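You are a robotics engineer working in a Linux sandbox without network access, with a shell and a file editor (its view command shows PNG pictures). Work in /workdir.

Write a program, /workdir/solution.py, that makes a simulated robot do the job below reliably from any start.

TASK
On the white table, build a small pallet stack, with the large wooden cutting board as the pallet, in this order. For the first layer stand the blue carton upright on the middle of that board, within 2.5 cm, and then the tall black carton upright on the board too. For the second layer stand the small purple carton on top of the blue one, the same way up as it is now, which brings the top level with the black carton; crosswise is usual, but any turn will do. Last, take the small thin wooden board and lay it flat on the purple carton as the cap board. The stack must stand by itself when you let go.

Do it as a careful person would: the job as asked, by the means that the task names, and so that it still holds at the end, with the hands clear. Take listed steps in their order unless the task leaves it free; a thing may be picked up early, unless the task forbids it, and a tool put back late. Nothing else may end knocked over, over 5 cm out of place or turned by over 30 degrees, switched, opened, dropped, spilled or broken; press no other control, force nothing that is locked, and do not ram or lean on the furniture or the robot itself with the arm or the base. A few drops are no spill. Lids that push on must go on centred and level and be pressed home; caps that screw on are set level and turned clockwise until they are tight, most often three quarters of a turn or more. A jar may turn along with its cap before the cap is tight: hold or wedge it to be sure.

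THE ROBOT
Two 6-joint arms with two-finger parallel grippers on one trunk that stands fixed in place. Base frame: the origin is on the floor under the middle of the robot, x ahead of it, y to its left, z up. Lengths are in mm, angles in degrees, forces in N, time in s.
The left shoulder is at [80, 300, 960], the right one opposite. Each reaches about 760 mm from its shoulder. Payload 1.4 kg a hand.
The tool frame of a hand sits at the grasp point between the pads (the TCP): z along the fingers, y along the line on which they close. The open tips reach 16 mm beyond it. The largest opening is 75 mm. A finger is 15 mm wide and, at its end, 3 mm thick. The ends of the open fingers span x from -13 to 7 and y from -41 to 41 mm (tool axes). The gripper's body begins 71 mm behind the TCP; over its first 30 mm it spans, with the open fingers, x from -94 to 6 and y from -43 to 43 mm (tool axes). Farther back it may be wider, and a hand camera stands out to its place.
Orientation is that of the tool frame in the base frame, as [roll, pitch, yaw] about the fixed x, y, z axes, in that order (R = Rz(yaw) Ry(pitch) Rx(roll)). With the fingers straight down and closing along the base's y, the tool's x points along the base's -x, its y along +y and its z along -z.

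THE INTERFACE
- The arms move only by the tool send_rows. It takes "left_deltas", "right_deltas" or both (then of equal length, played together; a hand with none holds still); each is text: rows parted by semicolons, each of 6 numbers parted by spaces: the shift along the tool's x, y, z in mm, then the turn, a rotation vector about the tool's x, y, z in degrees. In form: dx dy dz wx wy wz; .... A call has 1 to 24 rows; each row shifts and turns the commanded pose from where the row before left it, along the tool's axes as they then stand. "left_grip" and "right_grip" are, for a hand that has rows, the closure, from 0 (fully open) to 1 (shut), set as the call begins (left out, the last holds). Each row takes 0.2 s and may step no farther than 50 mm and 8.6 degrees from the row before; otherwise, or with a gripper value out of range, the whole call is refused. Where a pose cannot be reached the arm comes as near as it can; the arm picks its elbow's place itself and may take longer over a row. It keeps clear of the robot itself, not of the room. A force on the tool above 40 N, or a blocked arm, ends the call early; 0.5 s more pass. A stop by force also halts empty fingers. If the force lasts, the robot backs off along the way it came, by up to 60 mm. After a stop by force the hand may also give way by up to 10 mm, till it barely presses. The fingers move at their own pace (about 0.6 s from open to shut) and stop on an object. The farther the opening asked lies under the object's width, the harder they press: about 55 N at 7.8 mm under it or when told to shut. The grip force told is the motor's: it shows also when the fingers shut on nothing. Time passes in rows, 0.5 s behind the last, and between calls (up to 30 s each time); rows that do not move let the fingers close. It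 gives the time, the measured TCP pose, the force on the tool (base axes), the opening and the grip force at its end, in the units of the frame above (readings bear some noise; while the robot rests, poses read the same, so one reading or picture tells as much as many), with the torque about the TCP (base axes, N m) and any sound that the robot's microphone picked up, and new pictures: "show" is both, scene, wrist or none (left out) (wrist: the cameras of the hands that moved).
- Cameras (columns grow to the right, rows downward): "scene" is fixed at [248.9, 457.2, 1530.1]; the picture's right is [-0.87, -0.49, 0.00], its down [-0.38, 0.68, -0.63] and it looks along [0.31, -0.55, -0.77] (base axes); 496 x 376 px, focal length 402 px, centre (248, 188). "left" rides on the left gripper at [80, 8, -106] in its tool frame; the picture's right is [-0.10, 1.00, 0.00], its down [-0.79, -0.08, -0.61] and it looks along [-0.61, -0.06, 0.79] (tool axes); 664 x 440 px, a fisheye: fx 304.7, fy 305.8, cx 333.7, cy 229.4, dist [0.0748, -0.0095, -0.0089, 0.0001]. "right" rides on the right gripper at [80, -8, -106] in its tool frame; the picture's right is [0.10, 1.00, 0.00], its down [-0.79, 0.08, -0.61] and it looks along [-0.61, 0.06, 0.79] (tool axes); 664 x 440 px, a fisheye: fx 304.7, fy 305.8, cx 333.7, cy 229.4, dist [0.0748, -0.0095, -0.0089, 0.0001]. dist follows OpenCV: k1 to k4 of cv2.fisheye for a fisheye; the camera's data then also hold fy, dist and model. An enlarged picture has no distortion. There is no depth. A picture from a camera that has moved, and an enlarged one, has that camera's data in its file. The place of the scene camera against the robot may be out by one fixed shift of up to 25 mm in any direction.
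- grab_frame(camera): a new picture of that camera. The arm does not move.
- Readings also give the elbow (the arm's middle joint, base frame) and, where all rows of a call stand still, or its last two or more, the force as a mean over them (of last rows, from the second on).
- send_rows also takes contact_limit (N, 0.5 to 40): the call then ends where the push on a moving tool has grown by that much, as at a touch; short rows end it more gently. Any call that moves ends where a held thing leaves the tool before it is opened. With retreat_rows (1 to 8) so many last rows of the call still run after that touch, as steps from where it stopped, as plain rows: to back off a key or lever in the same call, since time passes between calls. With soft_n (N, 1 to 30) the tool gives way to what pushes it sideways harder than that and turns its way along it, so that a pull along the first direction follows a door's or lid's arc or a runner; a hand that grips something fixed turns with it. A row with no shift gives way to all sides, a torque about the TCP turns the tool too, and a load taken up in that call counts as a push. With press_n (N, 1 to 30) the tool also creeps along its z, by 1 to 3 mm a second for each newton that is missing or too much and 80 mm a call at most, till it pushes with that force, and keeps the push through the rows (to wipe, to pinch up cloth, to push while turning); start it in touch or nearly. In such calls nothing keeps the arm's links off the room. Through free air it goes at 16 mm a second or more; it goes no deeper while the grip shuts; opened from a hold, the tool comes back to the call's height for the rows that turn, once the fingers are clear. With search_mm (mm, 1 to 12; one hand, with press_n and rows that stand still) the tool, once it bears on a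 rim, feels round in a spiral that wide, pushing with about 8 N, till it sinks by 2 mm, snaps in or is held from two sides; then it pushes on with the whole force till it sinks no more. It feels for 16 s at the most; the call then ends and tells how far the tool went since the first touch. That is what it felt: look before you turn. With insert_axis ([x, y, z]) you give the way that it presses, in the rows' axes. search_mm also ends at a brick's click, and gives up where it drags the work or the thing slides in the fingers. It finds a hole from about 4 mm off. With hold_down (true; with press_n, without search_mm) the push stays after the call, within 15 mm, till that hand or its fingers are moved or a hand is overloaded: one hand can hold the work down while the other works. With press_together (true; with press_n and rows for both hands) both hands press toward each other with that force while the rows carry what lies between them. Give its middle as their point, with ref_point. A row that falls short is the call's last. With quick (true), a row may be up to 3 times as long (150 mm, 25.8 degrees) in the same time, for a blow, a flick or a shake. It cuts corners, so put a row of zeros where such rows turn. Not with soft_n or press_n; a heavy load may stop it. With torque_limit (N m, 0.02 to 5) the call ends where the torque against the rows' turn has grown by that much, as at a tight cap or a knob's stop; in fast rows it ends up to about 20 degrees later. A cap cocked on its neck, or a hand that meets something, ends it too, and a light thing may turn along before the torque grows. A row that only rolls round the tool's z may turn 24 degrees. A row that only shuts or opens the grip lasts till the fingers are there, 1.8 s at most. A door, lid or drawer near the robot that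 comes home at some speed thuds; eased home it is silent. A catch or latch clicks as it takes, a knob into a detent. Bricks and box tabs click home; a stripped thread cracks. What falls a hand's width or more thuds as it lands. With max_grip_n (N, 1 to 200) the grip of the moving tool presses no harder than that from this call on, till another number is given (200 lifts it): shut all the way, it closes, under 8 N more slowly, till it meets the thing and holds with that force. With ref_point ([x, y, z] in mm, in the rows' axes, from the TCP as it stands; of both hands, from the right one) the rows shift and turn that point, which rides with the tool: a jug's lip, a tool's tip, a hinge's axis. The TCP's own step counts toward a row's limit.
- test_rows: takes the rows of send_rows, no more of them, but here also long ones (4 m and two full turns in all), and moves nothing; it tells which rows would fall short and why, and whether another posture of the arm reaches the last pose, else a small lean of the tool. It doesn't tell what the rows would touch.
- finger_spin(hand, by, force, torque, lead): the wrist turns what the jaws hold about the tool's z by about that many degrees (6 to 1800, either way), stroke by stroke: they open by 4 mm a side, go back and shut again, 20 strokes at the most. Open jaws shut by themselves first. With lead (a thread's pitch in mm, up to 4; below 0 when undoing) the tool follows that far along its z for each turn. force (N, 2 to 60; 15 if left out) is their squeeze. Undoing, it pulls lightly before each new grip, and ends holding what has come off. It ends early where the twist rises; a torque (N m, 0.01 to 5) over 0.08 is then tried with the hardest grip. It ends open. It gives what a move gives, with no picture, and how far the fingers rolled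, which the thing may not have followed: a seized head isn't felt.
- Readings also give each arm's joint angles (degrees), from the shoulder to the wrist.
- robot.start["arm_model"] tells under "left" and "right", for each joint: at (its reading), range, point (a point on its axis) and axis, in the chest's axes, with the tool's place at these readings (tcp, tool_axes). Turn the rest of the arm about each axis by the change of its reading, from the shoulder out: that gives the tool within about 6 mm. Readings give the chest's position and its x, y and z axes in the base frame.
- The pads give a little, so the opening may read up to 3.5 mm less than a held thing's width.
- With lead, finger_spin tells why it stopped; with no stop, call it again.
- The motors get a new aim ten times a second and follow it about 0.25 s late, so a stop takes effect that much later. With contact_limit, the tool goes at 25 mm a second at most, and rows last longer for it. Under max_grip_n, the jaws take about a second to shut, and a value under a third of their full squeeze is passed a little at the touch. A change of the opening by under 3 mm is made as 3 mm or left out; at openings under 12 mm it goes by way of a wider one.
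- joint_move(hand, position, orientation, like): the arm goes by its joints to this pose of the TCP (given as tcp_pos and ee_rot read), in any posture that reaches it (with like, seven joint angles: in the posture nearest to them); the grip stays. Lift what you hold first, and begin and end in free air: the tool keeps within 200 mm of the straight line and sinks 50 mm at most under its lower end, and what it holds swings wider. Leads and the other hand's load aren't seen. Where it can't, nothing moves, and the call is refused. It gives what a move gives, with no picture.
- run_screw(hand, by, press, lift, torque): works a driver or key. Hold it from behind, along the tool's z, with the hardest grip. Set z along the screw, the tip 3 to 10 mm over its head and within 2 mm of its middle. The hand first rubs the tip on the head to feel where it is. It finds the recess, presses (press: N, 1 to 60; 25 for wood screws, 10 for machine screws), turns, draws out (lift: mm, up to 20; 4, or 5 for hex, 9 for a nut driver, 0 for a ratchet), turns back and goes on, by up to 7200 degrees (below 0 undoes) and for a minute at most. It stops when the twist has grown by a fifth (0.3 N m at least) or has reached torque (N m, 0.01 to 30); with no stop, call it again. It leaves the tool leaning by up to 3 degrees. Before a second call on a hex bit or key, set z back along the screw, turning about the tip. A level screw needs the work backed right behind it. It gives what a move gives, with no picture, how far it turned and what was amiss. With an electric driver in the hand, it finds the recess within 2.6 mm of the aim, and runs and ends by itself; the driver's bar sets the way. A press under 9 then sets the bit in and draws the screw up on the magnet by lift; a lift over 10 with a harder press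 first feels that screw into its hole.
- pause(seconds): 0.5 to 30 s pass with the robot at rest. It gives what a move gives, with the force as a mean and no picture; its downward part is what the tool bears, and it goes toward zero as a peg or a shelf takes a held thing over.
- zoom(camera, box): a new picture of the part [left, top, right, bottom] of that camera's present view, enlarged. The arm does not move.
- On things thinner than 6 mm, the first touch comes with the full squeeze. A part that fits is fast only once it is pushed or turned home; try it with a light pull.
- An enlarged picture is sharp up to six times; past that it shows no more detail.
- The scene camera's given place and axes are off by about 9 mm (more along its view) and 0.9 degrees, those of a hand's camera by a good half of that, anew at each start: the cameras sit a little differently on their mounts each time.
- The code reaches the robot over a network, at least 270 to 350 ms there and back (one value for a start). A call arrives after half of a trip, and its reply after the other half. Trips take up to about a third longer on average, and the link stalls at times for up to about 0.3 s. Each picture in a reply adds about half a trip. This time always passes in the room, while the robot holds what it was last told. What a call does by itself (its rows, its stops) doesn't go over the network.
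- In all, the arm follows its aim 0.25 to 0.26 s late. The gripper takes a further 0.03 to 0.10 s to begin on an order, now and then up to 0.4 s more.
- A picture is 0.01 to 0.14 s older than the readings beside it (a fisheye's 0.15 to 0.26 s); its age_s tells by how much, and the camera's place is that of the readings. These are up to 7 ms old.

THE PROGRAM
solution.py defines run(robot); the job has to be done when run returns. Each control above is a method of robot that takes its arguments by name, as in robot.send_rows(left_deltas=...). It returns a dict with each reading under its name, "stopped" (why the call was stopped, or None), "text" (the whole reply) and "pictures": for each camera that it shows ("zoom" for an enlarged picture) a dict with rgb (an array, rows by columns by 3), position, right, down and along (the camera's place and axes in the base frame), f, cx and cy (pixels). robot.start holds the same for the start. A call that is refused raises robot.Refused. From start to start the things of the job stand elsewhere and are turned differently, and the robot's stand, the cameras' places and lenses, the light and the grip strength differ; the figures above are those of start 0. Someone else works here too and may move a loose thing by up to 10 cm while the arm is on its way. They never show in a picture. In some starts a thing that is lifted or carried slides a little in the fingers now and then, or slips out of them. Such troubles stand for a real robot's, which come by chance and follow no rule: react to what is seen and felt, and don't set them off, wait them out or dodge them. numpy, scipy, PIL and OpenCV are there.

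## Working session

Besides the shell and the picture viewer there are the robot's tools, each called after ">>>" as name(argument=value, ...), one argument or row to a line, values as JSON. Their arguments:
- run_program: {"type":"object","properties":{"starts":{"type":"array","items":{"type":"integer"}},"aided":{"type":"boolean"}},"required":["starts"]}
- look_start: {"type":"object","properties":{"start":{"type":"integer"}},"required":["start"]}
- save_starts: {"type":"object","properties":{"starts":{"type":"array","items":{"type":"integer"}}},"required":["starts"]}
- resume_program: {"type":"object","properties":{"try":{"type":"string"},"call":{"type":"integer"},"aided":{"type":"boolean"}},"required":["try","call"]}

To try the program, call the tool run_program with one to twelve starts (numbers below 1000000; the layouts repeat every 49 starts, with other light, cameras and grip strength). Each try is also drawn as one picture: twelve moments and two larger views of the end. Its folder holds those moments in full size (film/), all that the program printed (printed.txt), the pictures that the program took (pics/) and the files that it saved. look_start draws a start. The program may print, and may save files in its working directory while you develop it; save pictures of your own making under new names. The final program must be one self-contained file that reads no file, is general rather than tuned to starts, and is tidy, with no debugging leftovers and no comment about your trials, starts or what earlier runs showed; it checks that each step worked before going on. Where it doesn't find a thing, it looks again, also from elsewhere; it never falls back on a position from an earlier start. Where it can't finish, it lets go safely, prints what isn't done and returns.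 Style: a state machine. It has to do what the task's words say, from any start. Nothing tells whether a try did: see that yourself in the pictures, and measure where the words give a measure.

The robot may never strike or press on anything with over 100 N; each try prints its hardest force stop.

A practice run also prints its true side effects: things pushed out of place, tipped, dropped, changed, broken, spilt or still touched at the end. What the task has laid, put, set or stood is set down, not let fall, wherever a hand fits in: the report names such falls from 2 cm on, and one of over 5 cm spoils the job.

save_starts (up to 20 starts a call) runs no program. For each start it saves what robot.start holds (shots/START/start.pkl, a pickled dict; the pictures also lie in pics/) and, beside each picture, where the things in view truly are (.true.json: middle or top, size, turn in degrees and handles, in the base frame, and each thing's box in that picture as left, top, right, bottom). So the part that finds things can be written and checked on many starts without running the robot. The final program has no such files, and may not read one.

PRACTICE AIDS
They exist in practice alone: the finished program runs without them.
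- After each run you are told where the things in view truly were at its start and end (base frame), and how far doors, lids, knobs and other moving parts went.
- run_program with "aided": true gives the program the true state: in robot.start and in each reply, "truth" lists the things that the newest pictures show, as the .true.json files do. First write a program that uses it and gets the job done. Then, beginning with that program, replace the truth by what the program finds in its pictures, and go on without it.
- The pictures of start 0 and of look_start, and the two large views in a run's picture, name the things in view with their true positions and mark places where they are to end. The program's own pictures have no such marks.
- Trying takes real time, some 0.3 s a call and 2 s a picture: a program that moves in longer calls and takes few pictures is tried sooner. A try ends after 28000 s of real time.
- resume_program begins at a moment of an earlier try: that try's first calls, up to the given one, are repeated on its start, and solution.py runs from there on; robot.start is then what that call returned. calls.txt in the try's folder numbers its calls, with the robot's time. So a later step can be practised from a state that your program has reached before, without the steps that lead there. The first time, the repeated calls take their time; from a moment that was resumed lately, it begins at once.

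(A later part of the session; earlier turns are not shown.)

```bash
cd /workdir; cat dev/p5_plan.py
```

```text
from p4_arm import *  #DEV
from scipy.sparse.csgraph import dijkstra


# ---------------------------------------------------------------- keeping clear

STEPS = ("blue", "black", "purple", "cap")
SUPPORT = {"blue": "pallet", "black": "pallet", "purple": "blue", "cap": "purple"}
BEARERS = {"pallet": ("table",), "tin": ("table",), "blue": ("table", "pallet"), "black": ("table", "pallet"),
           "purple": ("table", "pallet", "blue"), "cap": ("tin", "purple", "table", "pallet")}
OPENING = {"blue": 72.0, "black": FULL_OPENING, "purple": 58.0, "cap": 52.0}
HOVER = 20.0                    # how high a thing is held over what it leaves or is to stand on
DETOUR_COST = {"blue": 2, "black": 2, "purple": 2, "cap": 5}
SKINS = {name: SHAPES[name].skin() for name in STEPS}
BLADE = np.array([p for p in finger_points(0, 1) if p[1] == 0])         # a finger's inner face, midway between the two


def fixed_box(xs, ys, zs):
    low, high = np.transpose([xs, ys, zs])
    return block(*(high - low)), pose(p=(low + high) / 2)


STAND = [fixed_box((-150, 155), (-460, 460), (500, 875)), fixed_box((-100, 60), (-60, 60), (800, 1800))]
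BESIDE_TABLE = [fixed_box((270, 900), (-1500, 1500), (-700, 1500)),         # the wall behind it
                fixed_box((-250, 250), (-350, 350), (-700, -20)),           # its own body
                fixed_box((-400, 270), (-500, 1200), (-700, -50)),          # all that lies well under its top
                fixed_box((-270, 270), (-1200, -490), (-700, 145)),         # the rack to its right
                fixed_box((-270, 270), (-1200, -600), (-700, 700))]         # what stands on that rack
UNSEEN = [fixed_box((300, 1200), (-480, 400), (500, 965)), fixed_box((300, 1200), (-1000, 0), (500, 905))]


def watch_pose(side):
    """Where an idle hand waits: out of the way, with the table in view."""
    return pose(tool_axes(-33 * SIDES[side], 38), (300, 480 * SIDES[side], 1020))


def body_balls(arm, q, opening):
    """The arm and its hand at the joint readings q (..., 6), as balls."""
    T, points = arm.place(q)
    (hand, hand_radii), (links, link_radii) = hand_balls(opening), arm_balls(points)
    return np.concatenate([carry(T, hand), links], -2), np.r_[hand_radii, link_radii]


def gap(solids, centres, radii=0):
    """The least distance from each set of balls (..., k, 3) to the solids."""
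    flat = np.ascontiguousarray(centres.reshape(-1, 3).T, np.float32)
    least = np.full(flat.shape[1], 500, np.float32)
    for solid, T in solids:
        A = inverse(T).astype(np.float32)
        least = np.minimum(least, solid.distance(*(A[:3, :3] @ flat + A[:3, 3:])))
    return (least.reshape(centres.shape[:-1]) - radii).min(-1)


class Room:
    """What one arm has to keep clear of: the things at these places, the furniture, and the other arm."""

    def __init__(self, arm, idle, places):
        self.arm, self.places = arm, places
        self.solids = {name: (SHAPES[name], T) for name, T in places.items()}
        self.furniture = STAND + ([(s, places["table"] @ T) for s, T in BESIDE_TABLE] if places else UNSEEN)
        centres, radii = body_balls(idle, idle.joints(watch_pose(idle.side)), FULL_OPENING)
        self.furniture.append(fixed_box(*np.transpose([(centres - radii[:, None]).min(0), (centres + radii[:, None]).max(0)])))

    def without(self, *names):
        return [s for name, s in self.solids.items() if name not in names] + self.furniture

    def arm_gap(self, q, opening, ignore=None):
        return np.concatenate([np.zeros(0)] + [gap(self.without(ignore), *body_balls(self.arm, q[i:i + 100], opening))
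                                               for i in range(0, len(q), 100)])

    def load_gap(self, name, poses):
        """The room round a carried thing. It may pass lower over the table and the pallet."""
        skin = carry(poses, SKINS[name])
        below = gap([self.solids["table"], self.solids["pallet"]], skin)
        return np.minimum(gap(self.without(name, "table", "pallet"), skin), 1.25 * below)


# ---------------------------------------------------------------- routes

class Course:
    """The ways of an empty hand. Its states are joint readings."""

    WEIGHTS = np.array([9.0, 9.0, 7.0, 4.0, 3.5, 2.5])         # mm of travel for a unit of state

    def __init__(self, room):
        self.room, self.arm = room, room.arm

    def joints(self, states):
        return states

    def gaps(self, states, q):
        return self.room.arm_gap(q, self.arm.opening)

    def toll(self, states):
        return np.ones(len(states))

    def room_at(self, states):
        """The clearance in each state. A stretched arm counts as having little, a state out of reach as far less than none."""
        q = self.joints(states)
        ok = joint_room(q) > -0.5
        room = np.full(len(states), -999.0)
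        if ok.any():
            room[ok] = np.minimum(self.gaps(states[ok], q[ok]), 2.5 * elbow_room(q[ok]))
        return room

    def between(self, a, b):
        return np.linspace(a, b, int(np.linalg.norm((b - a) * self.WEIGHTS) / 12) + 2)

    def escape(self, state, rng):
        """States that lead from this one up into the open."""
        chain = [state]
        for _ in range(12):
            tries = chain[-1] + 32 * unit(rng.normal(size=(50, 6))) / self.WEIGHTS
            height = np.nan_to_num(skeleton(self.arm.side, self.joints(tries))[0][:, 2, 3])
            chain.append(tries[(np.minimum(self.room_at(tries), 40) + 0.2 * height).argmax()])
        return np.array(chain)

    def route(self, start, goals, hints=np.zeros((0, 6))):
        """Waypoints from the start to one of the goals, with as much room as can be had; None if there are none.
        The hints are states along an earlier way."""
        ends = np.r_[[start], goals]
        if np.isnan(ends).any():
            return None
        room = self.room_at(ends)
        rng = np.random.default_rng(0)
        outward = inward = None
        for margin, widening in ((35, 0.4), (35, 0.15), (24, 0.1), (14, 0.06), (9, 0.04)):
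            def passable(states):
                distance = np.linalg.norm((states[:, None] - ends) * self.WEIGHTS, axis=2)
                return self.room_at(states) >= np.minimum(margin, (np.maximum(room, -30) - 2 + widening * distance).min(1))

            def sound(a, b):
                states = self.between(a, b)
                return np.abs(np.diff(self.joints(states), axis=0)).max() < 14 and passable(states[1:]).all()

            for goal in ends[1:]:
                if sound(start, goal):
                    return [start, goal]
            if outward is None:
                outward, inward = self.escape(start, rng), np.concatenate([self.escape(goal, rng) for goal in goals])
            t = rng.uniform(-0.3, 1.3, (700, 1)).clip(0, 1)
            samples = (1 - t) * rng.choice(outward, 700) + t * rng.choice(inward, 700)
            samples += rng.normal(size=samples.shape) * rng.choice([8, 25, 60], (700, 1)) / self.WEIGHTS
            samples = np.r_[hints, outward[1:], inward[1:], samples]
            found = self.cheapest(np.r_[ends, samples[passable(samples)][:230]], len(ends), sound)
            if found is not None:
                return found
            for chain in ([start, *hints, goal] for goal in ends[1:] if len(hints)):
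                if all(sound(a, b) for a, b in zip(chain, chain[1:])):
                    return chain
        return None

    def cheapest(self, nodes, ends, sound):
        """The cheapest chain of sound links from node 0 to one of the other ends. Links are tested as they come up."""
        toll = self.toll(nodes)
        length = np.linalg.norm((nodes[:, None] - nodes) * self.WEIGHTS, axis=2)
        cost = (length + length ** 2 / 1500) * (toll[:, None] + toll) / 2 + 60
        tested = set()
        for _ in range(400):
            total, previous = dijkstra(cost, indices=0, return_predecessors=True)
            chain = [1 + int(total[1:ends].argmin())]
            if np.isinf(total[chain[0]]):
                break
            while chain[0]:
                chain.insert(0, int(previous[chain[0]]))
            links = [link for link in zip(chain, chain[1:]) if link not in tested]
            tested.update(links)
            broken = [(a, b) for a, b in links if not sound(nodes[a], nodes[b])]
            for a, b in broken:
                cost[a, b] = cost[b, a] = np.inf
            if not broken:
                return list(nodes[chain])
        return None


class LoadedCourse(Course):
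    """The ways of a hand that carries a thing, upright and low. Its states are the thing's place, yaw and lean."""

    WEIGHTS = np.array([1.0, 1.0, 1.0, 2.5, 20.0, 20.0])

    def __init__(self, room, name, grasp):
        super().__init__(room)
        self.name, self.grasp = name, grasp

    @staticmethod
    def poses(states):
        return pose(turn(2, states[:, 3]) @ turn(1, states[:, 4]) @ turn(0, states[:, 5]), states[:, :3])

    @staticmethod
    def state(T):
        return np.r_[T[:3, 3], Rotation.from_matrix(T[:3, :3]).as_euler("ZYX", degrees=True)]

    def joints(self, states):
        return self.arm.joints(self.poses(states) @ self.grasp)

    def gaps(self, states, q):
        return np.minimum(self.room.arm_gap(q, self.arm.opening, self.name), self.room.load_gap(self.name, self.poses(states)))

    def toll(self, states):
        return 1 + (states[:, 2] - states[:, 2].min()) / 80 + np.hypot(states[:, 4], states[:, 5]) / 10

    def route_between(self, start, goal, earlier):
        """Waypoints from one pose of the thing to another, turning it either way round. An earlier way gives hints."""
        start, goal, hints = self.state(start), self.state(goal), earlier[::2].copy()
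        hints[:, 3] += 360 * np.round((start[3] - hints[:1, 3]) / 360)
        swing = (goal[3] - start[3] + 180) % 360 - 180
        swings = [swing] + ([swing - 360 * np.sign(swing)] if abs(swing) > 90 else [])
        return self.route(start, [np.r_[goal[:3], start[3] + s, goal[4:]] for s in swings], hints)


# ---------------------------------------------------------------- grasps

def carton_grasps(name, depths, offsets):
    """Tool poses on a carton, across its narrow side, and what each costs. A deep hold near the middle is best."""
    heading, tilt, back, depth = grid((0, 180), range(-50, 81, 10), offsets, depths).T
    places = (turn(2, heading) @ np.c_[-back, 0 * back, SHAPES[name].half[2] - depth][..., None])[..., 0]
    costs = ((tilt - 15) / 55) ** 2 + ((np.abs(back) - np.abs(back).min()) / 12) ** 2 + (max(depths) - depth) / 9
    return pose(tool_axes(heading, tilt), places), costs


def board_grasps(name, inset):
    """Level tool poses round a board's rim, with one finger above it and one below, and what each costs."""
    x, y = SHAPES[name].half[:2] - inset
    poses, costs = [], []
    for p in np.unique(mirrored([(x, 0, 0), (x, y / 2, 0), (x, y, 0), (0.7 * x, y, 0), (0, y, 0)]) + 0.0, axis=0):
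        for heading in range(0, 360, 10):
            ahead, aside, _ = -p @ turn(2, heading)
            if ahead > 0.6 * abs(aside):
                poses += [pose(tool_axes(heading, 90, roll), p) for roll in (90, -90)]
                costs += 2 * [(ahead / 90) ** 2 + (aside / 35) ** 2]
    return np.array(poses), np.array(costs)


def purchase(name, grasp):
    """How far the fingers reach in from the rim of the faces that they hold."""
    shape, (x, y, z) = SHAPES[name], carry(grasp, BLADE).T
    inward = shape.half[1] - np.abs(y) if name == "cap" else shape.half[2] - (shape.roof or 0) * shape.half[1] - z
    return np.minimum(shape.half[0] - np.abs(x), inward).max()


def body_gap(name, poses):
    """How far all of the hand but its fingers stays from a thing, for tool poses in the thing's frame."""
    centres, radii = hand_balls(OPENING[name])
    return gap([(SHAPES[name], np.eye(4))], carry(poses, centres[radii > 0]), radii[radii > 0])


def roomy(name, poses, costs):
    ok = body_gap(name, poses) > 7
    return poses[ok], costs[ok]


GRASPS = {"blue": roomy("blue", *carton_grasps("blue", (26, 42), (0, 10, 20))),
          "black": roomy("black", *carton_grasps("black", (42, 54), (0, 15))),
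          "purple": roomy("purple", *carton_grasps("purple", (18, 29), (-20, -10, 0, 10, 20))),
          "cap": roomy("cap", *board_grasps("cap", 22))}
END_GRASPS = {"purple": roomy("purple", *carton_grasps("purple", (10, 18, 29), (-42, 42)))}      # these can drag, not lift


def entries(name, grasps):
    """For each grasp, the ways for the open hand to come in, in the thing's frame: the tool's pose there (g, w), the
    shift from there to where the fingers are clear (g, w), and the costs. On a board the tool may dip a little."""
    slant, dip = grid((0, -55, 45), (0, 5, 10) if name == "cap" else (0,)).T
    R = grasps[:, None, :3, :3]
    inner = grasps[:, None] @ pose(turn(0, dip * np.sign(grasps[:, 2, 1])[:, None]))
    ways = R @ np.c_[np.sin(np.radians(slant)), 0 * slant, -np.cos(np.radians(slant))][..., None]
    lengths = np.arange(20.0, 141, 7.5)
    slid = pose(R[:, :, None], grasps[:, None, None, :3, 3] + ways[:, :, None, :, 0] * lengths[:, None])
    clear = gap([(SHAPES[name], np.eye(4))], carry(slid, BLADE)) > (16 if name == "cap" else 23)
    clear &= np.logical_and.accumulate(body_gap(name, slid) > np.minimum(body_gap(name, grasps) - 1, 4)[:, None, None], 2)
    costs = np.where(clear.any(2), 0.3 * (slant != 0) + (dip / 5) ** 2 / 2 + lengths[clear.argmax(2)] / 100, np.inf)
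    return inner, ways[..., 0] * lengths[clear.argmax(2)][..., None], costs


def shortfall(value, least, ample, scale):
    """A cost that begins under an ample value and is infinite under the least."""
    return np.where(value < least, np.inf, (np.maximum(ample - value, 0) / scale) ** 2)


def berths(room, name, poses, grasps, hover=HOVER, begun=False):
    """The cheapest way in to each grasp of a thing at each pose: its cost, and the tool's inner and outer pose.
    A move that has begun may go nearer to the limits, and a hand that is nearly there keeps its dip."""
    inner, way, cost = entries(name, grasps)
    stages = np.stack([shifted(inner, f * way) for f in (0, 1, 0.5)], 2)
    T = poses[None, :, None, None] @ stages[:, None]
    T = np.concatenate([T, shifted(T[:, :, :, :1], hover * UP)], 3)
    q = room.arm.joints(T)
    cost = cost[:, None] + shortfall(joint_room(q).min(3), -0.5 if begun else 2, 12, 6)
    cost += shortfall(elbow_room(q).min(3), 2 if begun else 7, 25, 10)
    if begun:
        change = np.abs(T[:, :, :, 0, 2, 2] - room.arm.hand()[2, 2])
        cost += 30 * change * (np.linalg.norm(T[:, :, :, 0, :3, 3] - room.arm.hand()[:3, 3], axis=-1) < 120)
    for stage in range(4):
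        live = np.isfinite(cost)
        cost[live] += 0.35 * shortfall(room.arm_gap(q[live][:, stage], OPENING[name], name), 1 if begun else 5, 28, 8)
    best = np.take_along_axis(T, cost.argmin(2)[:, :, None, None, None, None], 2)[:, :, 0]
    return cost.min(2), best[:, :, 0], best[:, :, 1]


# ---------------------------------------------------------------- places

def standing(name, support, T, x, y, yaw):
    """Poses of a thing upright on a support at pose T, at these places and turns in the support's axes."""
    level = pose(turn(2, yaw_of(T)), T[:3, 3])
    return level @ pose(turn(2, yaw), np.stack(np.broadcast_arrays(x, y, SHAPES[support].half[2] + SHAPES[name].half[2]), -1))


def top_of(name, T):
    return carry(T, SHAPES[name].corners)[:, 2].max()


def bearer_of(name, T, places):
    """The thing on which one at pose T rests: the highest under its middle."""
    under = [n for n in BEARERS[name] if n in places and top_of(n, places[n]) < T[2, 3] + 3
             and (np.abs(carry(inverse(places[n]), T[None, :3, 3])[0, :2]) < SHAPES[n].half[:2]).all()]
    return max(under, key=lambda n: top_of(n, places[n]), default="table")


def topmost(name, places):
    """The uppermost of the things that rest on this one, or else itself."""
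    loads = [n for n in STEPS if bearer_of(n, places[n], places) == name]
    return topmost(loads[0], places) if loads else name


def resting(name, inner, grasp, bearer, T):
    """The inner tool pose, raised so far that the thing in its grasp just rests on its bearer at pose T."""
    corners = carry(grasp @ inverse(inner) @ T, SHAPES[bearer].corners)
    return shifted(inner, (corners[:, 2].max() + SHAPES[name].half[2]) * UP) if name == "cap" else inner


def footprint(name, yaw):
    """Half the extent in x and y of a thing that is turned by yaw."""
    return np.abs(turn(2, yaw)[..., :2, :2]) @ SHAPES[name].half[:2]


def within(support, T, name, poses, margin):
    """Whether a thing at these poses is so far inside the rim of a support at pose T."""
    corners = carry(inverse(T) @ poses, SHAPES[name].corners)
    return (np.abs(corners[..., :2]) < SHAPES[support].half[:2] - margin).all((-1, -2))


def stack_spots(name, places):
    """The poses in which a thing may join the stack, and what each costs."""
    support = SUPPORT[name]
    if name == "black":
        u, v, yaw = grid((-1, -0.6, 0, 0.6, 1), (-1, 0, 1), range(0, 360, 15)).T
        x, y = (np.c_[u, v] * (SHAPES[support].half[:2] - 11 - footprint(name, yaw))).T
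        poses = standing(name, support, places[support], x, y, yaw)
        to_left = (poses[:, 1, 3] - places[support][1, 3]) / 100
        return poses, shortfall(np.hypot(x, y), 60, 110, 25) + 0.6 * (yaw % 90 > 0) + 0.5 * (1 - to_left)
    offsets = [(0, 0)] + ([(12, 0), (-12, 0), (0, 12), (0, -12)] if name == "blue" else [])
    if name == "cap":
        offsets.append(7 * unit(-carry(inverse(places[support]), places["black"][None, :3, 3])[0, :2]))
    x, y, yaw = np.array([(*offset, a) for offset in offsets for a in range(0, 360, 10 if name == "cap" else 15)], float).T
    return standing(name, support, places[support], x, y, yaw), np.hypot(x, y) / 3 + 0.4 * (yaw % 90 > 0)


def waiting_spots(name, places):
    """Poses in which a thing may wait, and what each costs: a carton on the table, the first also on the pallet,
    and the cap board elsewhere on its tin."""
    if name == "cap":
        bearing, yaw = grid(range(0, 360, 45), range(0, 360, 15)).T
        spots = [standing(name, "tin", places["tin"], *(22 * turn(2, bearing)[:, :2, 0].T), yaw)]
    else:
        spots = []
        for support in ("table", "pallet") if name == STEPS[0] else ("table",):
            x, y = SHAPES[support].half[:2] - np.hypot(*SHAPES[name].half[:2]) - 8
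            spread = grid(np.linspace(-x, x, int(x / 22) + 1), np.linspace(-y, y, int(y / 22) + 2), range(0, 360, 30))
            poses = standing(name, support, places[support], *spread.T)
            off_pallet = gap([(SHAPES["pallet"], places["pallet"])], carry(poses, SKINS[name])) > 12
            spots.append(poses[(support == "pallet") | off_pallet])
    poses = np.concatenate(spots)
    return poses, np.linalg.norm(poses[:, :3, 3] - places[name][:3, 3], axis=1) / 200


def crowding(name, poses, places):
    """The cost of other things being near a thing at each of these poses; what lies under it doesn't count."""
    under = (name, "table", "pallet", SUPPORT[name]) + (("tin",) if name == "cap" else ())
    room = gap([(SHAPES[n], T) for n, T in places.items() if n not in under], carry(poses, SKINS[name]))
    return shortfall(room, -1, 14, 4) if name == "cap" else shortfall(room, 12, 30, 10)


class Move:
    """One thing taken by one arm in one grasp to one pose, on the stack or aside."""

    def __init__(self, cost, side, name, grasp, target, serves, hover):
        self.cost, self.side, self.name, self.grasp, self.target = cost, side, name, grasp, target
        self.serves = serves            # for a move aside, the thing for which it makes way
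        self.hover = hover              # 0 where the thing is dragged


class Planner:
    """Chooses arms, grasps and places."""

    def __init__(self, arms):
        self.arms = arms

    def room(self, side, places):
        return Room(self.arms[side], self.arms[other(side)], places)

    def berth(self, move, T, places):
        """The cost, the inner and the outer tool pose for a move's grasp of its thing at pose T."""
        return [x[0, 0] for x in berths(self.room(move.side, places), move.name, T[None], move.grasp[None], move.hover, True)]

    def picks(self, side, name, places, hover=HOVER):
        """The best grasps of a thing where it stands, and their costs."""
        grasps, costs = (GRASPS if hover else END_GRASPS)[name]
        costs = costs + berths(self.room(side, places), name, places[name][None], grasps, hover)[0][:, 0]
        best = np.argsort(costs)[:min(32, np.isfinite(costs).sum())]
        return grasps[best], costs[best]

    def moves(self, name, places, poses, costs, held=None, serves=None, hover=HOVER):
        """The ways to bring a thing to these poses, cheapest first. held is (side, grasp) once it is in a hand."""
        costs = costs + crowding(name, poses, places)
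        poses, costs = poses[np.isfinite(costs)], costs[np.isfinite(costs)]
        found = []
        for side in [held[0]] if held else SIDES:
            grasps, picks = (held[1][None], np.zeros(1)) if held else self.picks(side, name, places, hover)
            if len(grasps) and len(poses):
                total = picks[:, None] + costs + berths(self.room(side, places), name, poses, grasps, hover, bool(held))[0]
                found += [Move(total[g, p], side, name, grasps[g], poses[p], serves, hover) for p, g in enumerate(total.argmin(0))
                          if np.isfinite(total[g, p])]
        return sorted(found, key=lambda move: move.cost)

    def stackings(self, name, places, held=None):
        return self.moves(name, places, *stack_spots(name, places), held)

    def outlook(self, steps, places):
        """What these steps would cost, each done in its cheapest way; one that has no way counts much."""
        total = 0.0
        for name in steps:
            moves = self.stackings(name, places)
            total += moves[0].cost if moves else 60
            places = {**places, name: moves[0].target if moves else stack_spots(name, places)[0][0]}
        return total

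    def ranked(self, moves, steps, places, count):
        """The cheapest few moves that differ in their targets, in the order of their cost with the steps that follow."""
        few = []
        for move in moves:
            alike = [apart(move.target, m.target) for m in few if m.side == move.side]
            if len(few) < count and not any(d < 45 and (a < 25 or move.name == "black") for d, a in alike):
                few.append(move)
        for move in few:
            move.cost += self.outlook(steps, {**places, move.name: move.target})
        return sorted(few, key=lambda move: move.cost)

    def direct(self, name, places, held=None):
        """The best moves of a thing onto the stack."""
        later = STEPS[STEPS.index(name) + 1:] if name != STEPS[0] else ()
        return self.ranked(self.stackings(name, places, held), later, places, 6)

    def options(self, name, places, detoured):
        """The moves toward stacking a thing, best first. Where the direct way is tight, making room may come first."""
        first = STEPS.index(name)
        if detoured or self.outlook([name], places) < 8:
            yield from self.direct(name, places)
        detours = self.drags(name, places) + [move for mover in STEPS[first:] for move in self.asides(mover, name, places)]
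        usual = {n: self.outlook(STEPS[first:STEPS.index(n) + 1], places) for n in {move.name for move in detours}}
        detours.sort(key=lambda move: move.cost - usual[move.name] + DETOUR_COST[move.name])
        yield from (move for move in detours if move.cost + DETOUR_COST[move.name] < usual[move.name])
        yield from self.direct(name, places)
        yield from detours

    def drags(self, name, places):
        """The best ways to slide a carton out of a tight place on the table."""
        if name not in END_GRASPS or bearer_of(name, places[name], places) != "table":
            return []
        twists = grid(*[np.arange(-90, 91, 30)] * 2, [0], [0], [0], (-30, 0, 30))
        ways = np.array([[nudged(places[name], share * twist) for share in np.linspace(0, 1, 6)] for twist in twists])
        room = gap([(SHAPES[n], T) for n, T in places.items() if n not in (name, "table")], carry(ways, SKINS[name]))
        ok = (room >= np.minimum(room[:, :1] - 0.5, 10)).all(1) & within("table", places["table"], name, ways[:, -1], 8)
        poses = ways[ok, -1]
        costs = np.linalg.norm(twists[ok], axis=1) / 100 + self.onward(name, poses, places)
        moves = [move for move in self.moves(name, places, poses, costs, None, name, 0)[:40] if self.can_drag(move, places)]
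        return [move for move in self.ranked(moves, [name], places, 5) if move.cost < 60]

    def can_drag(self, move, places):
        room, start = self.room(move.side, places), places[move.name] @ move.grasp
        way = twist_between(start, move.target @ move.grasp)
        q = room.arm.joints(np.array([nudged(start, share * way) for share in np.linspace(0, 1, 8)]))
        return joint_room(q).min() > 1 and room.arm_gap(q, OPENING[move.name], move.name).min() > 5

    def refuges(self, name, places, held=None, origin=None):
        """The handiest moves of a thing to where it can wait, or back to its origin, whatever is to come of it."""
        poses, costs = waiting_spots(name, places)
        if origin is not None:
            poses, costs = np.r_[poses, [origin]], np.r_[costs, 0]
        best = np.argsort(costs)[:600]
        return self.ranked(self.moves(name, places, poses[best], costs[best], held, name), [], places, 6)

    def asides(self, mover, name, places, held=None):
        """The best moves aside, of the named thing itself or of one in its way, after which it can be stacked."""
        poses, costs = waiting_spots(mover, places)
        if mover != name:
            costs = costs + self.hindrance(mover, poses, name, places)
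        if mover != "cap" or mover == name:
            live = np.isfinite(costs + crowding(mover, poses, places))
            poses, costs = poses[live], costs[live] + self.onward(mover, poses[live], places)
        best = np.argsort(costs)[:min(300, np.isfinite(costs).sum())]
        moves = self.moves(mover, places, poses[best], costs[best], held, name) if len(best) else []
        return [move for move in self.ranked(moves, STEPS[STEPS.index(name):STEPS.index(mover) + 1], places, 5) if move.cost < 60]

    def hindrance(self, mover, spots, name, places):
        """What stacking the named thing would cost with another one at each of these spots."""
        rest = {n: T for n, T in places.items() if n != mover}
        best = np.full(len(spots), np.inf)
        for side in SIDES:
            grasps, picks = self.picks(side, name, rest)
            if len(grasps):
                room, (poses, costs) = self.room(side, rest), stack_spots(name, rest)
                picks = picks + (costs + berths(room, name, poses, grasps)[0]).min(1)
                _, inner, outer = berths(room, name, rest[name][None], grasps)
                for g in np.flatnonzero(np.isfinite(picks)):
                    centres, radii = body_balls(room.arm, room.arm.joints(np.r_[inner[g], outer[g]]), OPENING[name])
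                    near = gap([(SHAPES[mover], np.eye(4))], carry(inverse(spots), centres.reshape(-1, 3)), np.tile(radii, 2))
                    best = np.minimum(best, picks[g] + shortfall(near, 6, 45, 15))
        return best

    def onward(self, name, spots, places):
        """What it would cost to stack a thing from each of these spots."""
        poses, costs = stack_spots(name, places)
        costs = costs + crowding(name, poses, places)
        few = np.argsort(costs)[:60]
        grasps, own = GRASPS[name]
        grasps, own = grasps[own < 3.5], own[own < 3.5]
        best = np.full(len(spots), np.inf)
        for side in SIDES if len(spots) else ():
            room = self.room(side, places)
            ends = own + (costs[few] + berths(room, name, poses[few], grasps)[0]).min(1)
            for g in np.argsort(ends)[:min(40 if name == "cap" else 10, np.isfinite(ends).sum())]:
                best = np.minimum(best, ends[g] + berths(room, name, spots, grasps[g:g + 1])[0][0])
        return best
```

```bash
cd /workdir; cat tools/track.py; python3 tools/track.py 024_start4937 left; cat tools/stub.sh; cat dev/harness.py
```

```text
"""track.py RUNDIR side [from to]: TCP reading at each picture of an unaided run"""
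import sys,glob,json,os;sys.path.insert(0,'/workdir/dev')
from p3_vision import *
d='/workdir/runs/'+sys.argv[1];side=sys.argv[2]
lo,hi=(int(sys.argv[3]),int(sys.argv[4])) if len(sys.argv)>3 else (0,99999)
t={int(l.split()[0]):l.split()[1] for l in open(d+'/calls.txt') if l[0].isdigit()}
fs=sorted(glob.glob(d+'/pics/*_%s.json'%side),key=lambda f:int(os.path.basename(f).split('_')[0]))
s=1 if side=='left' else -1
M=pose(Rotation.from_matrix(np.array([[-.1*s,1,0],[-.79,-.08*s,-.61],[-.61,-.06*s,.79]]).T).as_matrix(),(80,8*s,-106))
np.set_printoptions(precision=0,suppress=True)
for f in fs:
    n=int(os.path.basename(f).split('_')[0])
    if lo<=n<=hi:
        T=camera_pose(json.load(open(f)))@inverse(M)
        print(n,t.get(n),T[:3,3],'z-axis',(T[:3,2]*100),'y',T[:3,1]*100)
0 None [398. 302. 886.] z-axis [   1.    0. -100.] y [ -0. 100.   0.]
11 28.1 [ 298.  481. 1021.] z-axis [ 51. -33. -79.] y [54. 84. -0.]
14 33.6 [ 422.  299. 1025.] z-axis [ 24. -44. -86.] y [88. 47. -0.]
17 43.4 [ 390.  200. 1030.] z-axis [ 37.  -7. -93.] y [17. 98. -0.]
19 47.5 [ 349.   21. 1019.] z-axis [ 48.  13. -87.] y [-26.  97.   0.]
22 56.1 [ 517.  170. 1059.] z-axis [ 63. -30. -71.] y [42. 91. -1.]
43 124.8 [ 730.  216. 1063.] z-axis [ 94.  -4. -33.] y [ 9. 99. 13.]
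46 129.0 [ 732.  174. 1029.] z-axis [ 93.  -4. -36.] y [ 8. 99. 10.]
50 135.9 [736. 134. 999.] z-axis [ 93.  -4. -37.] y [  6. 100.   5.]
54 141.3 [729.  94. 965.] z-axis [ 92.  -2. -39.] y [  4. 100.   2.]
60 152.7 [716.  72. 925.] z-axis [ 88.  -4. -47.] y [  3. 100.  -3.]
69 172.2 [728.  67. 872.] z-axis [ 90.  -4. -43.] y [  2. 100.  -4.]
79 195.2 [719.  74. 875.] z-axis [ 88.  -6. -48.] y [  6. 100.  -2.]
81 198.1 [724.  73. 872.] z-axis [ 90.  -6. -44.] y [  6. 100.  -3.]
85 206.8 [706.  37. 872.] z-axis [ 87.  -5. -48.] y [  4. 100.  -3.]
90 216.9 [678.   2. 870.] z-axis [ 85. -14. -50.] y [13. 99. -5.]
94 225.3 [663. -11. 869.] z-axis [ 84. -17. -51.] y [17. 98. -6.]
99 238.3 [662. -12. 870.] z-axis [ 84. -17. -51.] y [16. 98. -6.]
104 247.2 [658. -14. 868.] z-axis [ 84. -18. -51.] y [17. 98. -6.]
109 255.9 [656. -17. 870.] z-axis [ 85. -19. -50.] y [18. 98. -6.]
114 263.9 [655. -12. 868.] z-axis [ 85. -17. -49.] y [16. 99. -5.]
118 272.2 [654. -14. 868.] z-axis [ 86. -17. -48.] y [16. 99. -5.]
123 285.6 [652. -13. 867.] z-axis [ 86. -17. -48.] y [16. 99. -6.]
127 297.6 [653. -14. 867.] z-axis [ 87. -16. -47.] y [15. 99. -5.]
131 305.8 [652.  -9. 869.] z-axis [ 86.  -8. -51.] y [  4. 100.  -8.]
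137 314.3 [653.  -4. 871.] z-axis [ 85.  -4. -53.] y [  2. 100.  -5.]
141 319.3 [659.  -4. 869.] z-axis [ 86.  -6. -51.] y [  3. 100.  -6.]
148 333.7 [638.  -2. 826.] z-axis [ 81.  -6. -58.] y [  5. 100.  -4.]
153 None [626.  -1. 808.] z-axis [ 79.  -6. -61.] y [  5. 100.  -4.]
157 None [634.   2. 817.] z-axis [ 79. -13. -60.] y [13. 99. -4.]
162 None [684.  -2. 902.] z-axis [ 92. -14. -38.] y [13. 99. -6.]
166 None [714.  42. 973.] z-axis [ 95. -15. -27.] y [16. 99.  1.]
169 None [ 724.   86. 1008.] z-axis [ 96. -16. -25.] y [18. 98.  7.]
172 None [ 729.  132. 1043.] z-axis [ 96. -18. -23.] y [22. 96. 15.]
180 None [ 306.  494. 1024.] z-axis [ 58. -30. -76.] y [55. 83.  9.]
printf "import sys;sys.path.insert(0,'/workdir/dev')\nfrom harness import run\n" > /workdir/solution.py
"""Dev wrapper: records replies, logs estimates against truth."""
import pickle,time,copy,sys,os
import p6_scene,p7_job
from p7_job import *
from data import truth_of,tilts_of
import p4_arm,traceback
np.set_printoptions(precision=1,suppress=True,linewidth=200)
class Rec:
    def __init__(s,robot):
        s.robot=robot;s.start=robot.start;s.Refused=robot.Refused;s.log=[('start',{},s.pack(robot.start))];s.last=robot.start;s.truth={}
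    def pack(s,r):
        r=dict(r);r['pictures']={k:{**p,'rgb':cv2.imencode('.png',p['rgb'])[1]} for k,p in r.get('pictures',{}).items()};return r
    def __getattr__(s,n):
        f=getattr(s.robot,n)
        def g(**k):
            r=f(**k);s.log.append((n,k,s.pack(r)))
            if 'time' in r: s.last=r
            if r.get('truth'):
                new=truth_of(r['truth']);tl=tilts_of(r['truth'])
                for m,T in new.items():
                    if m in s.truth and (JOB is None or JOB.scene.held!=m) and (np.linalg.norm(T[:3,3]-s.truth[m][:3,3])>3 or abs((yaw_of(T)-yaw_of(s.truth[m])+180)%360-180)>3):
                        out('  !! [%d] %s moved'%(len(s.log)-1,m),s.truth[m][:3,3],'->',T[:3,3],'yaw %.0f->%.0f tilt %s'%(yaw_of(s.truth[m]),yaw_of(T),tl[m]))
                s.truth={**s.truth,**new};s.fresh=new;s.tilt=tl
            if r.get('stopped'): out('STOPPED',r['stopped'])
            for l in r['text'].split('\n'):
                if l.startswith(('sound','heard')) or 'thud' in l: out('SOUND',l)
            return r
        return g
F=None;R=None;JOB=None;T0=time.process_time()
def out(*a): print(*a,file=F,flush=True)
def ratio(v,n,th):
    e,f=agreement(v,n,th);return '%d/%d'%(f,e)
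GAUGE=np.eye(4)
def gauge(P,tr,names):
    A=np.array([P[n][:2,3] for n in names]);B=np.array([tr[n][:2,3] for n in names]);w=np.ones(len(A))
    for _ in range(8):
        a,b=w@A/w.sum(),w@B/w.sum();u,v=A-a,B-b
        G=pose(turn(2,np.degrees(np.arctan2(w@(u[:,0]*v[:,1]-u[:,1]*v[:,0]),w@(u*v).sum(1)))));G[:2,3]=b-G[:2,:2]@a
        w=1/(1+((A@G[:2,:2].T+G[:2,3]-B)**2).sum(1)/9)
    return G
def debug(kind,sc,shots,views):
    P=sc.places();tr=getattr(R,'fresh',{});s=[]
    if kind=='survey':
        tr=R.truth
        out(' views',[ '%.2f'%np.divide(*np.sum([agreement([v],n,sc.things) for n in sc.things if n!='table'],0)[::-1]) for v in views])
    common=[n for n in R.truth if n in P and n!=sc.held and n in tr]
    global GAUGE
    if kind=='survey' and len(common)>2: GAUGE=gauge(P,tr,common)
    P={n:GAUGE@T for n,T in P.items()}
    for n in sc.things:
        if n=='table': continue
        e_,f_=agreement(views,n,sc.things)
        t='%s %s'%(n[:3].upper() if n==sc.held else n[:3],'+'.join(ratio([v],n,sc.things) for v in views) if kind=='look' else ratio(views,n,sc.things));bad=f_<0.55*e_ and e_>15
        if n in tr:
            e=P[n][:3,3]-tr[n][:3,3];y=(yaw_of(P[n])-yaw_of(tr[n])+90)%180-90 if n!='tin' else 0;t+='(%.0f,%.0f,%.0f,%.0f)'%(*e,y)
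            bad|=np.linalg.norm(e)>6 or abs(y)>3
        if bad or n==sc.held or kind=='survey': s.append(('*' if bad else '')+t)
    x=''
    if sc.held:
        f=sc.things[sc.held];x='grasp %s lean %.1f/%s z %.0f'%(sc.grasp()[:3,3],lean_of(P[sc.held]),getattr(R,'tilt',{}).get(sc.held,''),P[sc.held][2,3])
    out('  [%d]'%(len(R.log)-1),' '.join(s),x,sc.lost or '')
def log(state,job):
    global JOB;JOB=job
    m=job.move;x=''
    if state=='carry': return
    if m and state in('fetch','set_down'): x='%s %s cost %.1f serves %s%s tilt %.0f at %s target %s'%(m.name,m.side,m.cost,m.serves,'' if m.hover else ' DRAG',np.degrees(np.arcsin(-m.grasp[2,0])),m.grasp[:3,3],m.target[:3,3])
    if m and state in('gripped','released','let_go','unloaded'): a=job.arms[m.side];x='open %.1f force %s grip %s'%(a.opening,np.array(R.last[m.side+'_force']),R.last[m.side+'_grasp_force'])
    out('%s t=%.0f cpu=%.0f'%(state,R.last['time'],time.process_time()-T0),x)
def note(arm,call,d,a):
    if d>9 or a>2.5: out('   dev [%d] %.0f mm %.1f deg'%(len(R.log)-1,d,a))
p4_arm.NOTE=note;p6_scene.DEBUG=debug;p7_job.LOG=log
def run(robot):
    global F,R
    F=open('trace.txt','w');R=Rec(robot)
    try: p7_job.run(R)
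    except Exception: out(traceback.format_exc());raise
    finally: pickle.dump(R.log,open('log.pkl','wb'))
```

```bash
cd /workdir; cat dev/p6_scene.py
```

```text
from p5_plan import *  #DEV


# ---------------------------------------------------------------- where the things are

AT_REST = [1.5, 1.5, 0.2, 0.03, 0.03, 1.0]          # spreads of a frame's twist: shift, then turn
UNTOUCHED = [0.2, 0.2, 0.2, 0.03, 0.03, 1.0]
ROUGH = [15, 15, 0.2, 0.03, 0.03, 6]
IN_HAND = [3, 1.2, 3, 1.5, 4, 1.5]
WORK_ZONE = grid((300, 930), (-480, 360), (760, 900))
TABLE_GUESS = pose(p=(*WORK_ZONE.mean(0)[:2], TABLE_TOP - SHAPES["table"].half[2]))


def enough(expected, found):
    return found > 0.42 * expected


def squared(name, T):
    """The nearest pose, in the tool frame, in which a thing lies flat and in the middle between the pads."""
    across = T[:3, 2 if name == "cap" else 1]
    T = nudged(T, np.r_[0, 0, 0, np.degrees(np.cross(across, [0, np.sign(across[1]), 0]))])
    return shifted(T, [0, -T[1, 3], 0])


def search_starts(views, name, floors, near, reach, fallen):
    """Poses from which to search for a thing: on these floors, within reach of a place, and where its colour shows."""
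    rests = [np.eye(3)] + ([turn(0, 90), turn(1, 90)] if fallen and name in CARTONS else [])
    poses = []
    for floor, T in floors:
        counts = np.ceil(SHAPES[floor].half[:2] / 50 - 0.01) + 2 * (floor == "table")
        cells = carry(T, grid(*[100 * (np.arange(n) - (n - 1) / 2) for n in counts], [SHAPES[floor].half[2]]))
        for cell in cells[np.linalg.norm(cells[:, :2] - near[:2], axis=1) < reach + 70]:
            for R in rests:
                middle = cell + np.abs(R[2]) @ SHAPES[name].half * UP
                if shows(views, name, middle, 50):
                    poses += [pose(turn(2, yaw) @ R, middle) for yaw in range(0, 1 if name == "tin" else 180, 15)]
    return poses


class Shot:
    """A hand camera's picture, and how the robot stood for it."""

    def __init__(self, arm, picture, arms):
        self.arm, self.q = arm, arm.q
        self.postures = [(a, a.q, a.opening) for a in arms.values()]
        self.hand = arm.expected_frame()
        self.view = View(picture, Frame(arm.mount, self.hand))


def hide_robot(view, postures, own=None):
    """Mark in a view where the arms and hands are."""
    solids, centres, radii = [], [], []
    for arm, q, opening in postures:
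        T, points = arm.place(q)
        solids += [(solid, view.camera.parent.T if arm is own else T) for solid in hand_solids(opening)]
        (links, link_radii), (hand, hand_radii) = arm_balls(points), hand_balls(opening)
        if arm is not own:
            centres += [links, carry(T, hand[-8:])]
            radii += [link_radii, hand_radii[-8:]]
    return view.mask_robot(solids, (np.concatenate(centres), np.concatenate(radii)))


class Scene:
    """The things on the table and in the hand, as the cameras show them."""

    def __init__(self, body):
        self.body, self.arms = body, body.arms
        self.held, self.holder, self.first_grasp = None, None, None
        self.fixed = None
        self.forget()

    def forget(self):
        self.things, self.lost, self.vague = {}, set(), set()

    def places(self):
        return {name: self.holder.hand() @ frame.T if name == self.held else frame.T for name, frame in self.things.items()}

    def take(self, name, arm, grasp):
        self.held, self.holder, self.first_grasp = name, arm, grasp
        self.things[name] = Frame(squared(name, inverse(grasp)))

    def grasp(self):
        return inverse(self.things[self.held].T)

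    def release(self):
        if self.held:
            name, T = self.held, self.places()[self.held]
            self.held, self.holder = None, None
            self.put(name, T)

    def put(self, name, T):
        """Take a thing to rest near T, flat on its nearest face."""
        T = levelled(T, T[:3, 3])
        if name != "table":
            places = self.places()
            bearer = bearer_of(name, T, places)
            T[2, 3] = top_of(bearer, places[bearer]) + np.abs(T[2, :3]) @ SHAPES[name].half
        self.things[name] = Frame(T).expect(ROUGH)

    def shoot(self, *arms):
        reply = self.body.send(**{arm.side + "_deltas": STILL for arm in arms}, show="wrist")
        return [Shot(arm, reply["pictures"][arm.side], self.arms) for arm in arms]

    def overview(self):
        """The fixed camera's view of the table, enlarged."""
        picture = self.body.robot.start["pictures"]["scene"]
        whole = View(picture, Frame(camera_pose(picture)))
        uv = whole.project(WORK_ZONE)
        box = np.r_[np.maximum(uv.min(0), 0), np.minimum(uv.max(0), whole.size)]
        picture = self.body.robot.zoom(camera="scene", box=[int(v) for v in box])["pictures"]["zoom"]
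        view = View(picture, Frame(camera_pose(picture)).expect([12, 12, 12, 0.9, 0.9, 0.9]))
        self.fixed = self.fixed or (view.camera, view.tint())
        view.camera, tint = self.fixed
        return hide_robot(view.balance(tint), [(arm, arm.q, arm.opening) for arm in self.arms.values()])

    def find(self, views, name, near=np.zeros(2), reach=np.inf, moved=False, bearers=None):
        """Search for a thing within reach of a place. True if it was found in a new pose."""
        floors = [(n, self.things[n].T) for n in bearers or BEARERS[name] if n in self.things and n != self.held]
        T = search(views, name, self.things, search_starts(views, name, floors, near, reach, moved))
        return T is not None and self.adopt(views, name, [T], 2.3 if moved else 1)

    def find_table(self, views):
        T = search(views, "table", self.things, list(shifted(TABLE_GUESS, grid(*[(-100, 0, 100)] * 2, [0]))))
        return T is not None and self.adopt(views, "table", [T])

    def find_cap(self, views):
        """The cap board hides the tin that bears it, so it is sought first, at the tin's height."""
        floor = shifted(self.things["table"].T, 2 * SHAPES["tin"].half[2] * UP)
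        T = search(views, "cap", self.things, search_starts(views, "cap", [("table", floor)], np.zeros(2), np.inf, False))
        if T is not None:
            self.put("tin", T)
            self.adopt(views, "cap", [T])

    def adopt(self, views, name, poses, doubt=1):
        """Fit a thing from each of these poses, and keep the best if its edges agree clearly better than the known pose's."""
        known = self.things.get(name)
        best = (3 * doubt + (max(self.rating(views, name), 0) * (1 + 0.15 * doubt) if known else 0), known)
        if name == "black":
            poses = poses + [T @ pose(R) for T in poses for R in (turn(2, (90, -20, 20)) if T[2, 2] > 0.7 else [turn(0, 180)])]
        for T in poses:
            self.put(name, T)
            fit(views, self.things, [self.things[name]], (9, 6, 4, 3), [name])
            if not self.doubtful(views, name, 0.33):
                best = max(best, (self.rating(views, name), self.things[name]), key=lambda option: option[0])
        self.things[name] = best[1]
        if best[1] is None:
            del self.things[name]
        return best[1] is not known

    def rating(self, views, name):
        expected, found = agreement(views, name, self.things)
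        return found - 0.2 * expected

    def survey(self, overview, shots):
        """Find all things and the errors of the arms, from the fixed camera's view and from shots of the open hands."""
        for arm in self.arms.values():
            own = [shot for shot in shots if shot.arm is arm]
            arm.tint = np.median([shot.view.tint() for shot in own], 0)
            arm.mount = calibrate_mount([shot.view.balance(arm.tint) for shot in own], arm.side, arm.mount)
            for shot in own:
                shot.view.camera = Frame(arm.mount, shot.hand)
                hide_robot(shot.view, shot.postures, arm)
        self.things = {"table": Frame(TABLE_GUESS)}
        for name in ("pallet", "blue", "black", "purple"):
            self.find([overview], name, bearers=["table"])
        self.find_cap([overview])
        on_table = {name: frame for name, frame in self.things.items() if name != "table"}
        if len(on_table) < 3:
            return False
        for shot in shots:
            realign(shot.view, on_table, shot.hand, 9)
            fit([shot.view], on_table, [shot.hand])
        self.find_table([overview] + [shot.view for shot in shots if self.aligned(shot.view)])
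        views = [overview] + [shot.view for shot in shots]
        cameras = [overview.camera] + [shot.hand for shot in shots]
        fit(views, self.things, cameras + list(self.things.values()), (8, 5, 4))
        if "cap" not in self.things or not enough(*agreement(views, "cap", self.things)):
            self.find_cap(views[1::2])
        for name in BEARERS:
            if name not in self.things or not enough(*agreement(views, name, self.things)):
                self.find(views[1::2], name)
        if "black" in self.things:
            self.adopt(views, "black", [self.things["black"].T])
        for shot in shots:
            if not self.aligned(shot.view):
                shot.hand.T = shot.hand.prior
                realign(shot.view, self.things, shot.hand, 9)
        information = fit(views, self.things, cameras + list(self.things.values()))
        good = [shot for shot in shots if self.aligned(shot.view)]
        self.lost = {name for name in BEARERS if name not in self.things}
        DEBUG("survey", self, shots, views)  #DEV
        fewest = min(sum(shot.arm is arm for shot in good) for arm in self.arms.values())
        if self.lost or fewest < 2 or self.doubtful(views, "table", 0.3):
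            return False
        for shot in good:
            shot.arm.learn(shot.q, shot.hand, information[shot.hand])
        return True

    def aligned(self, view):
        return enough(*np.sum([agreement([view], name, self.things) for name in self.things if name != "table"], 0))

    def possible(self, T):
        """Whether the held thing can lie so in the tool frame: no higher than it was taken, and not in what is below it."""
        places, hand = self.places(), self.things[self.held].parent.T
        bearer = bearer_of(self.held, places[self.held], places)
        height = (hand @ T)[..., 2, 3] - SHAPES[self.held].half[2] - top_of(bearer, places[bearer])
        return (height > -8) & (inverse(T)[..., 2, 3] > self.first_grasp[2, 3] - 7)

    def find_in_hand(self, views):
        """Search the slides and swings that a thing can make between the fingers, and keep what fits best."""
        frame, hand = self.things[self.held], self.things[self.held].parent.T
        known = squared(self.held, frame.T)
        shifts = grid(np.arange(-42, 43, 3.5), [0], np.arange(-42, 43, 3.5))
        found = []
        for angle in (0, -4, 4, -8, 8, -13, 13, -19, 19, -26, 26, -34, 34, -43, 43):
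            T = pose(turn(1, angle)) @ known
            scores = scan(views, self.held, self.things, hand @ T, shifts @ hand[:3, :3].T, 3)
            scores -= 999 * ~self.possible(shifted(T, shifts))
            found.append((scores.max(), shifted(T, shifts[scores.argmax()])))
        ratings, poses = [], []
        for T in [known] + [T for _, T in sorted(found, key=lambda f: -f[0])[:3]]:
            fit(views, self.things, [frame.expect(IN_HAND, T)], (8, 5, 3), [self.held])
            ratings.append(self.rating(views, self.held) + (-999 * ~self.possible(frame.T) if poses else 2))
            poses.append(frame.T)
        frame.expect(IN_HAND, squared(self.held, poses[np.argmax(ratings)]))
        if self.held == "black":
            self.find_ends(views, known)

    def find_ends(self, views, known):
        """The tall carton's ends are out of its own camera's sight. Slide it along itself till they show in the others."""
        frame, start = self.things[self.held], self.things[self.held].T
        as_before = (inverse(start) @ known)[2, 3]
        best = (-np.inf, start)
        for slide in np.arange(-44, 45, 4):
            frame.T = T = start @ pose(p=(0, 0, as_before + slide))
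            if slide == 0 or self.possible(T):
                expected, found = agreement(views, self.held, self.things, frame.world()[:3, 2])
                best = max(best, (found - 0.4 * expected - 2 * (slide != 0) - abs(slide) / 30, T), key=lambda option: option[0])
        frame.expect(IN_HAND, best[1])

    def doubtful(self, views, name, share):
        expected, found = agreement(views, name, self.things)
        return expected > 15 and found < share * expected

    def plain(self, views, name):
        expected, found = agreement(views, name, self.things)
        return expected > 15 and enough(expected, found)

    def absent(self, views, name):
        """Whether other colours show where a thing should be."""
        X = carry(self.things[name].world(), 0.6 * SHAPES[name].half * grid(*[(-1, 0, 1)] * 3))
        fits = []
        for view in views:
            uv = view.project(X)
            uv = uv[view.clear(name, X, uv, self.things)]
            fits += list(np.maximum(pick(view.colours[COLOUR[name]], uv), pick(view.colours["dark"], uv)))
        return len(fits) > 8 and np.mean(fits) < 0.5

    def insist_on(self, name):
        """Count a thing as lost unless the last look has shown it clearly."""
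        self.lost |= self.vague & {name}

    def look(self, thorough=False):
        """Bring all poses up to date from the three cameras. What doesn't show in its place is sought nearby, or all over."""
        shots = self.shoot(*self.arms.values())
        views = [hide_robot(shot.view.balance(shot.arm.tint), shot.postures, shot.arm) for shot in shots] + [self.overview()]
        for name, frame in self.things.items():
            frame.expect(UNTOUCHED if name == "tin" else AT_REST)
        if self.held:
            self.things[self.held].parent = next(shot.hand for shot in shots if shot.arm is self.holder)
            self.find_in_hand(views)
        loose = [name for name in self.things if name != "table"]

        def adjust():
            free = [shot.hand for shot in shots] + [self.things[name] for name in loose]
            for frame in free:
                frame.T = frame.prior
            return fit(views, self.things, free)

        information = adjust()
        for name in loose:
            if name != self.held and (name in self.lost or self.doubtful(views, name, 0.3 if name == "tin" else 0.55)):
                if self.find(views, name, self.things[name].T[:2, 3], np.inf if thorough else 130, moved=True):
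                    self.things[name].expect(AT_REST)
                    information = adjust()
        self.vague = {name for name in loose if self.doubtful(views, name, 0.33)}
        self.lost = {name for name in loose if name not in ("tin", self.held) and
                     (name in self.vague and self.absent(views, name) or name in self.lost and not self.plain(views, name))}
        for shot in shots:
            shot.arm.learn(shot.q, shot.hand, information[shot.hand])
        DEBUG("look", self, shots, views)  #DEV


DEBUG = lambda *a: None  #DEV
```

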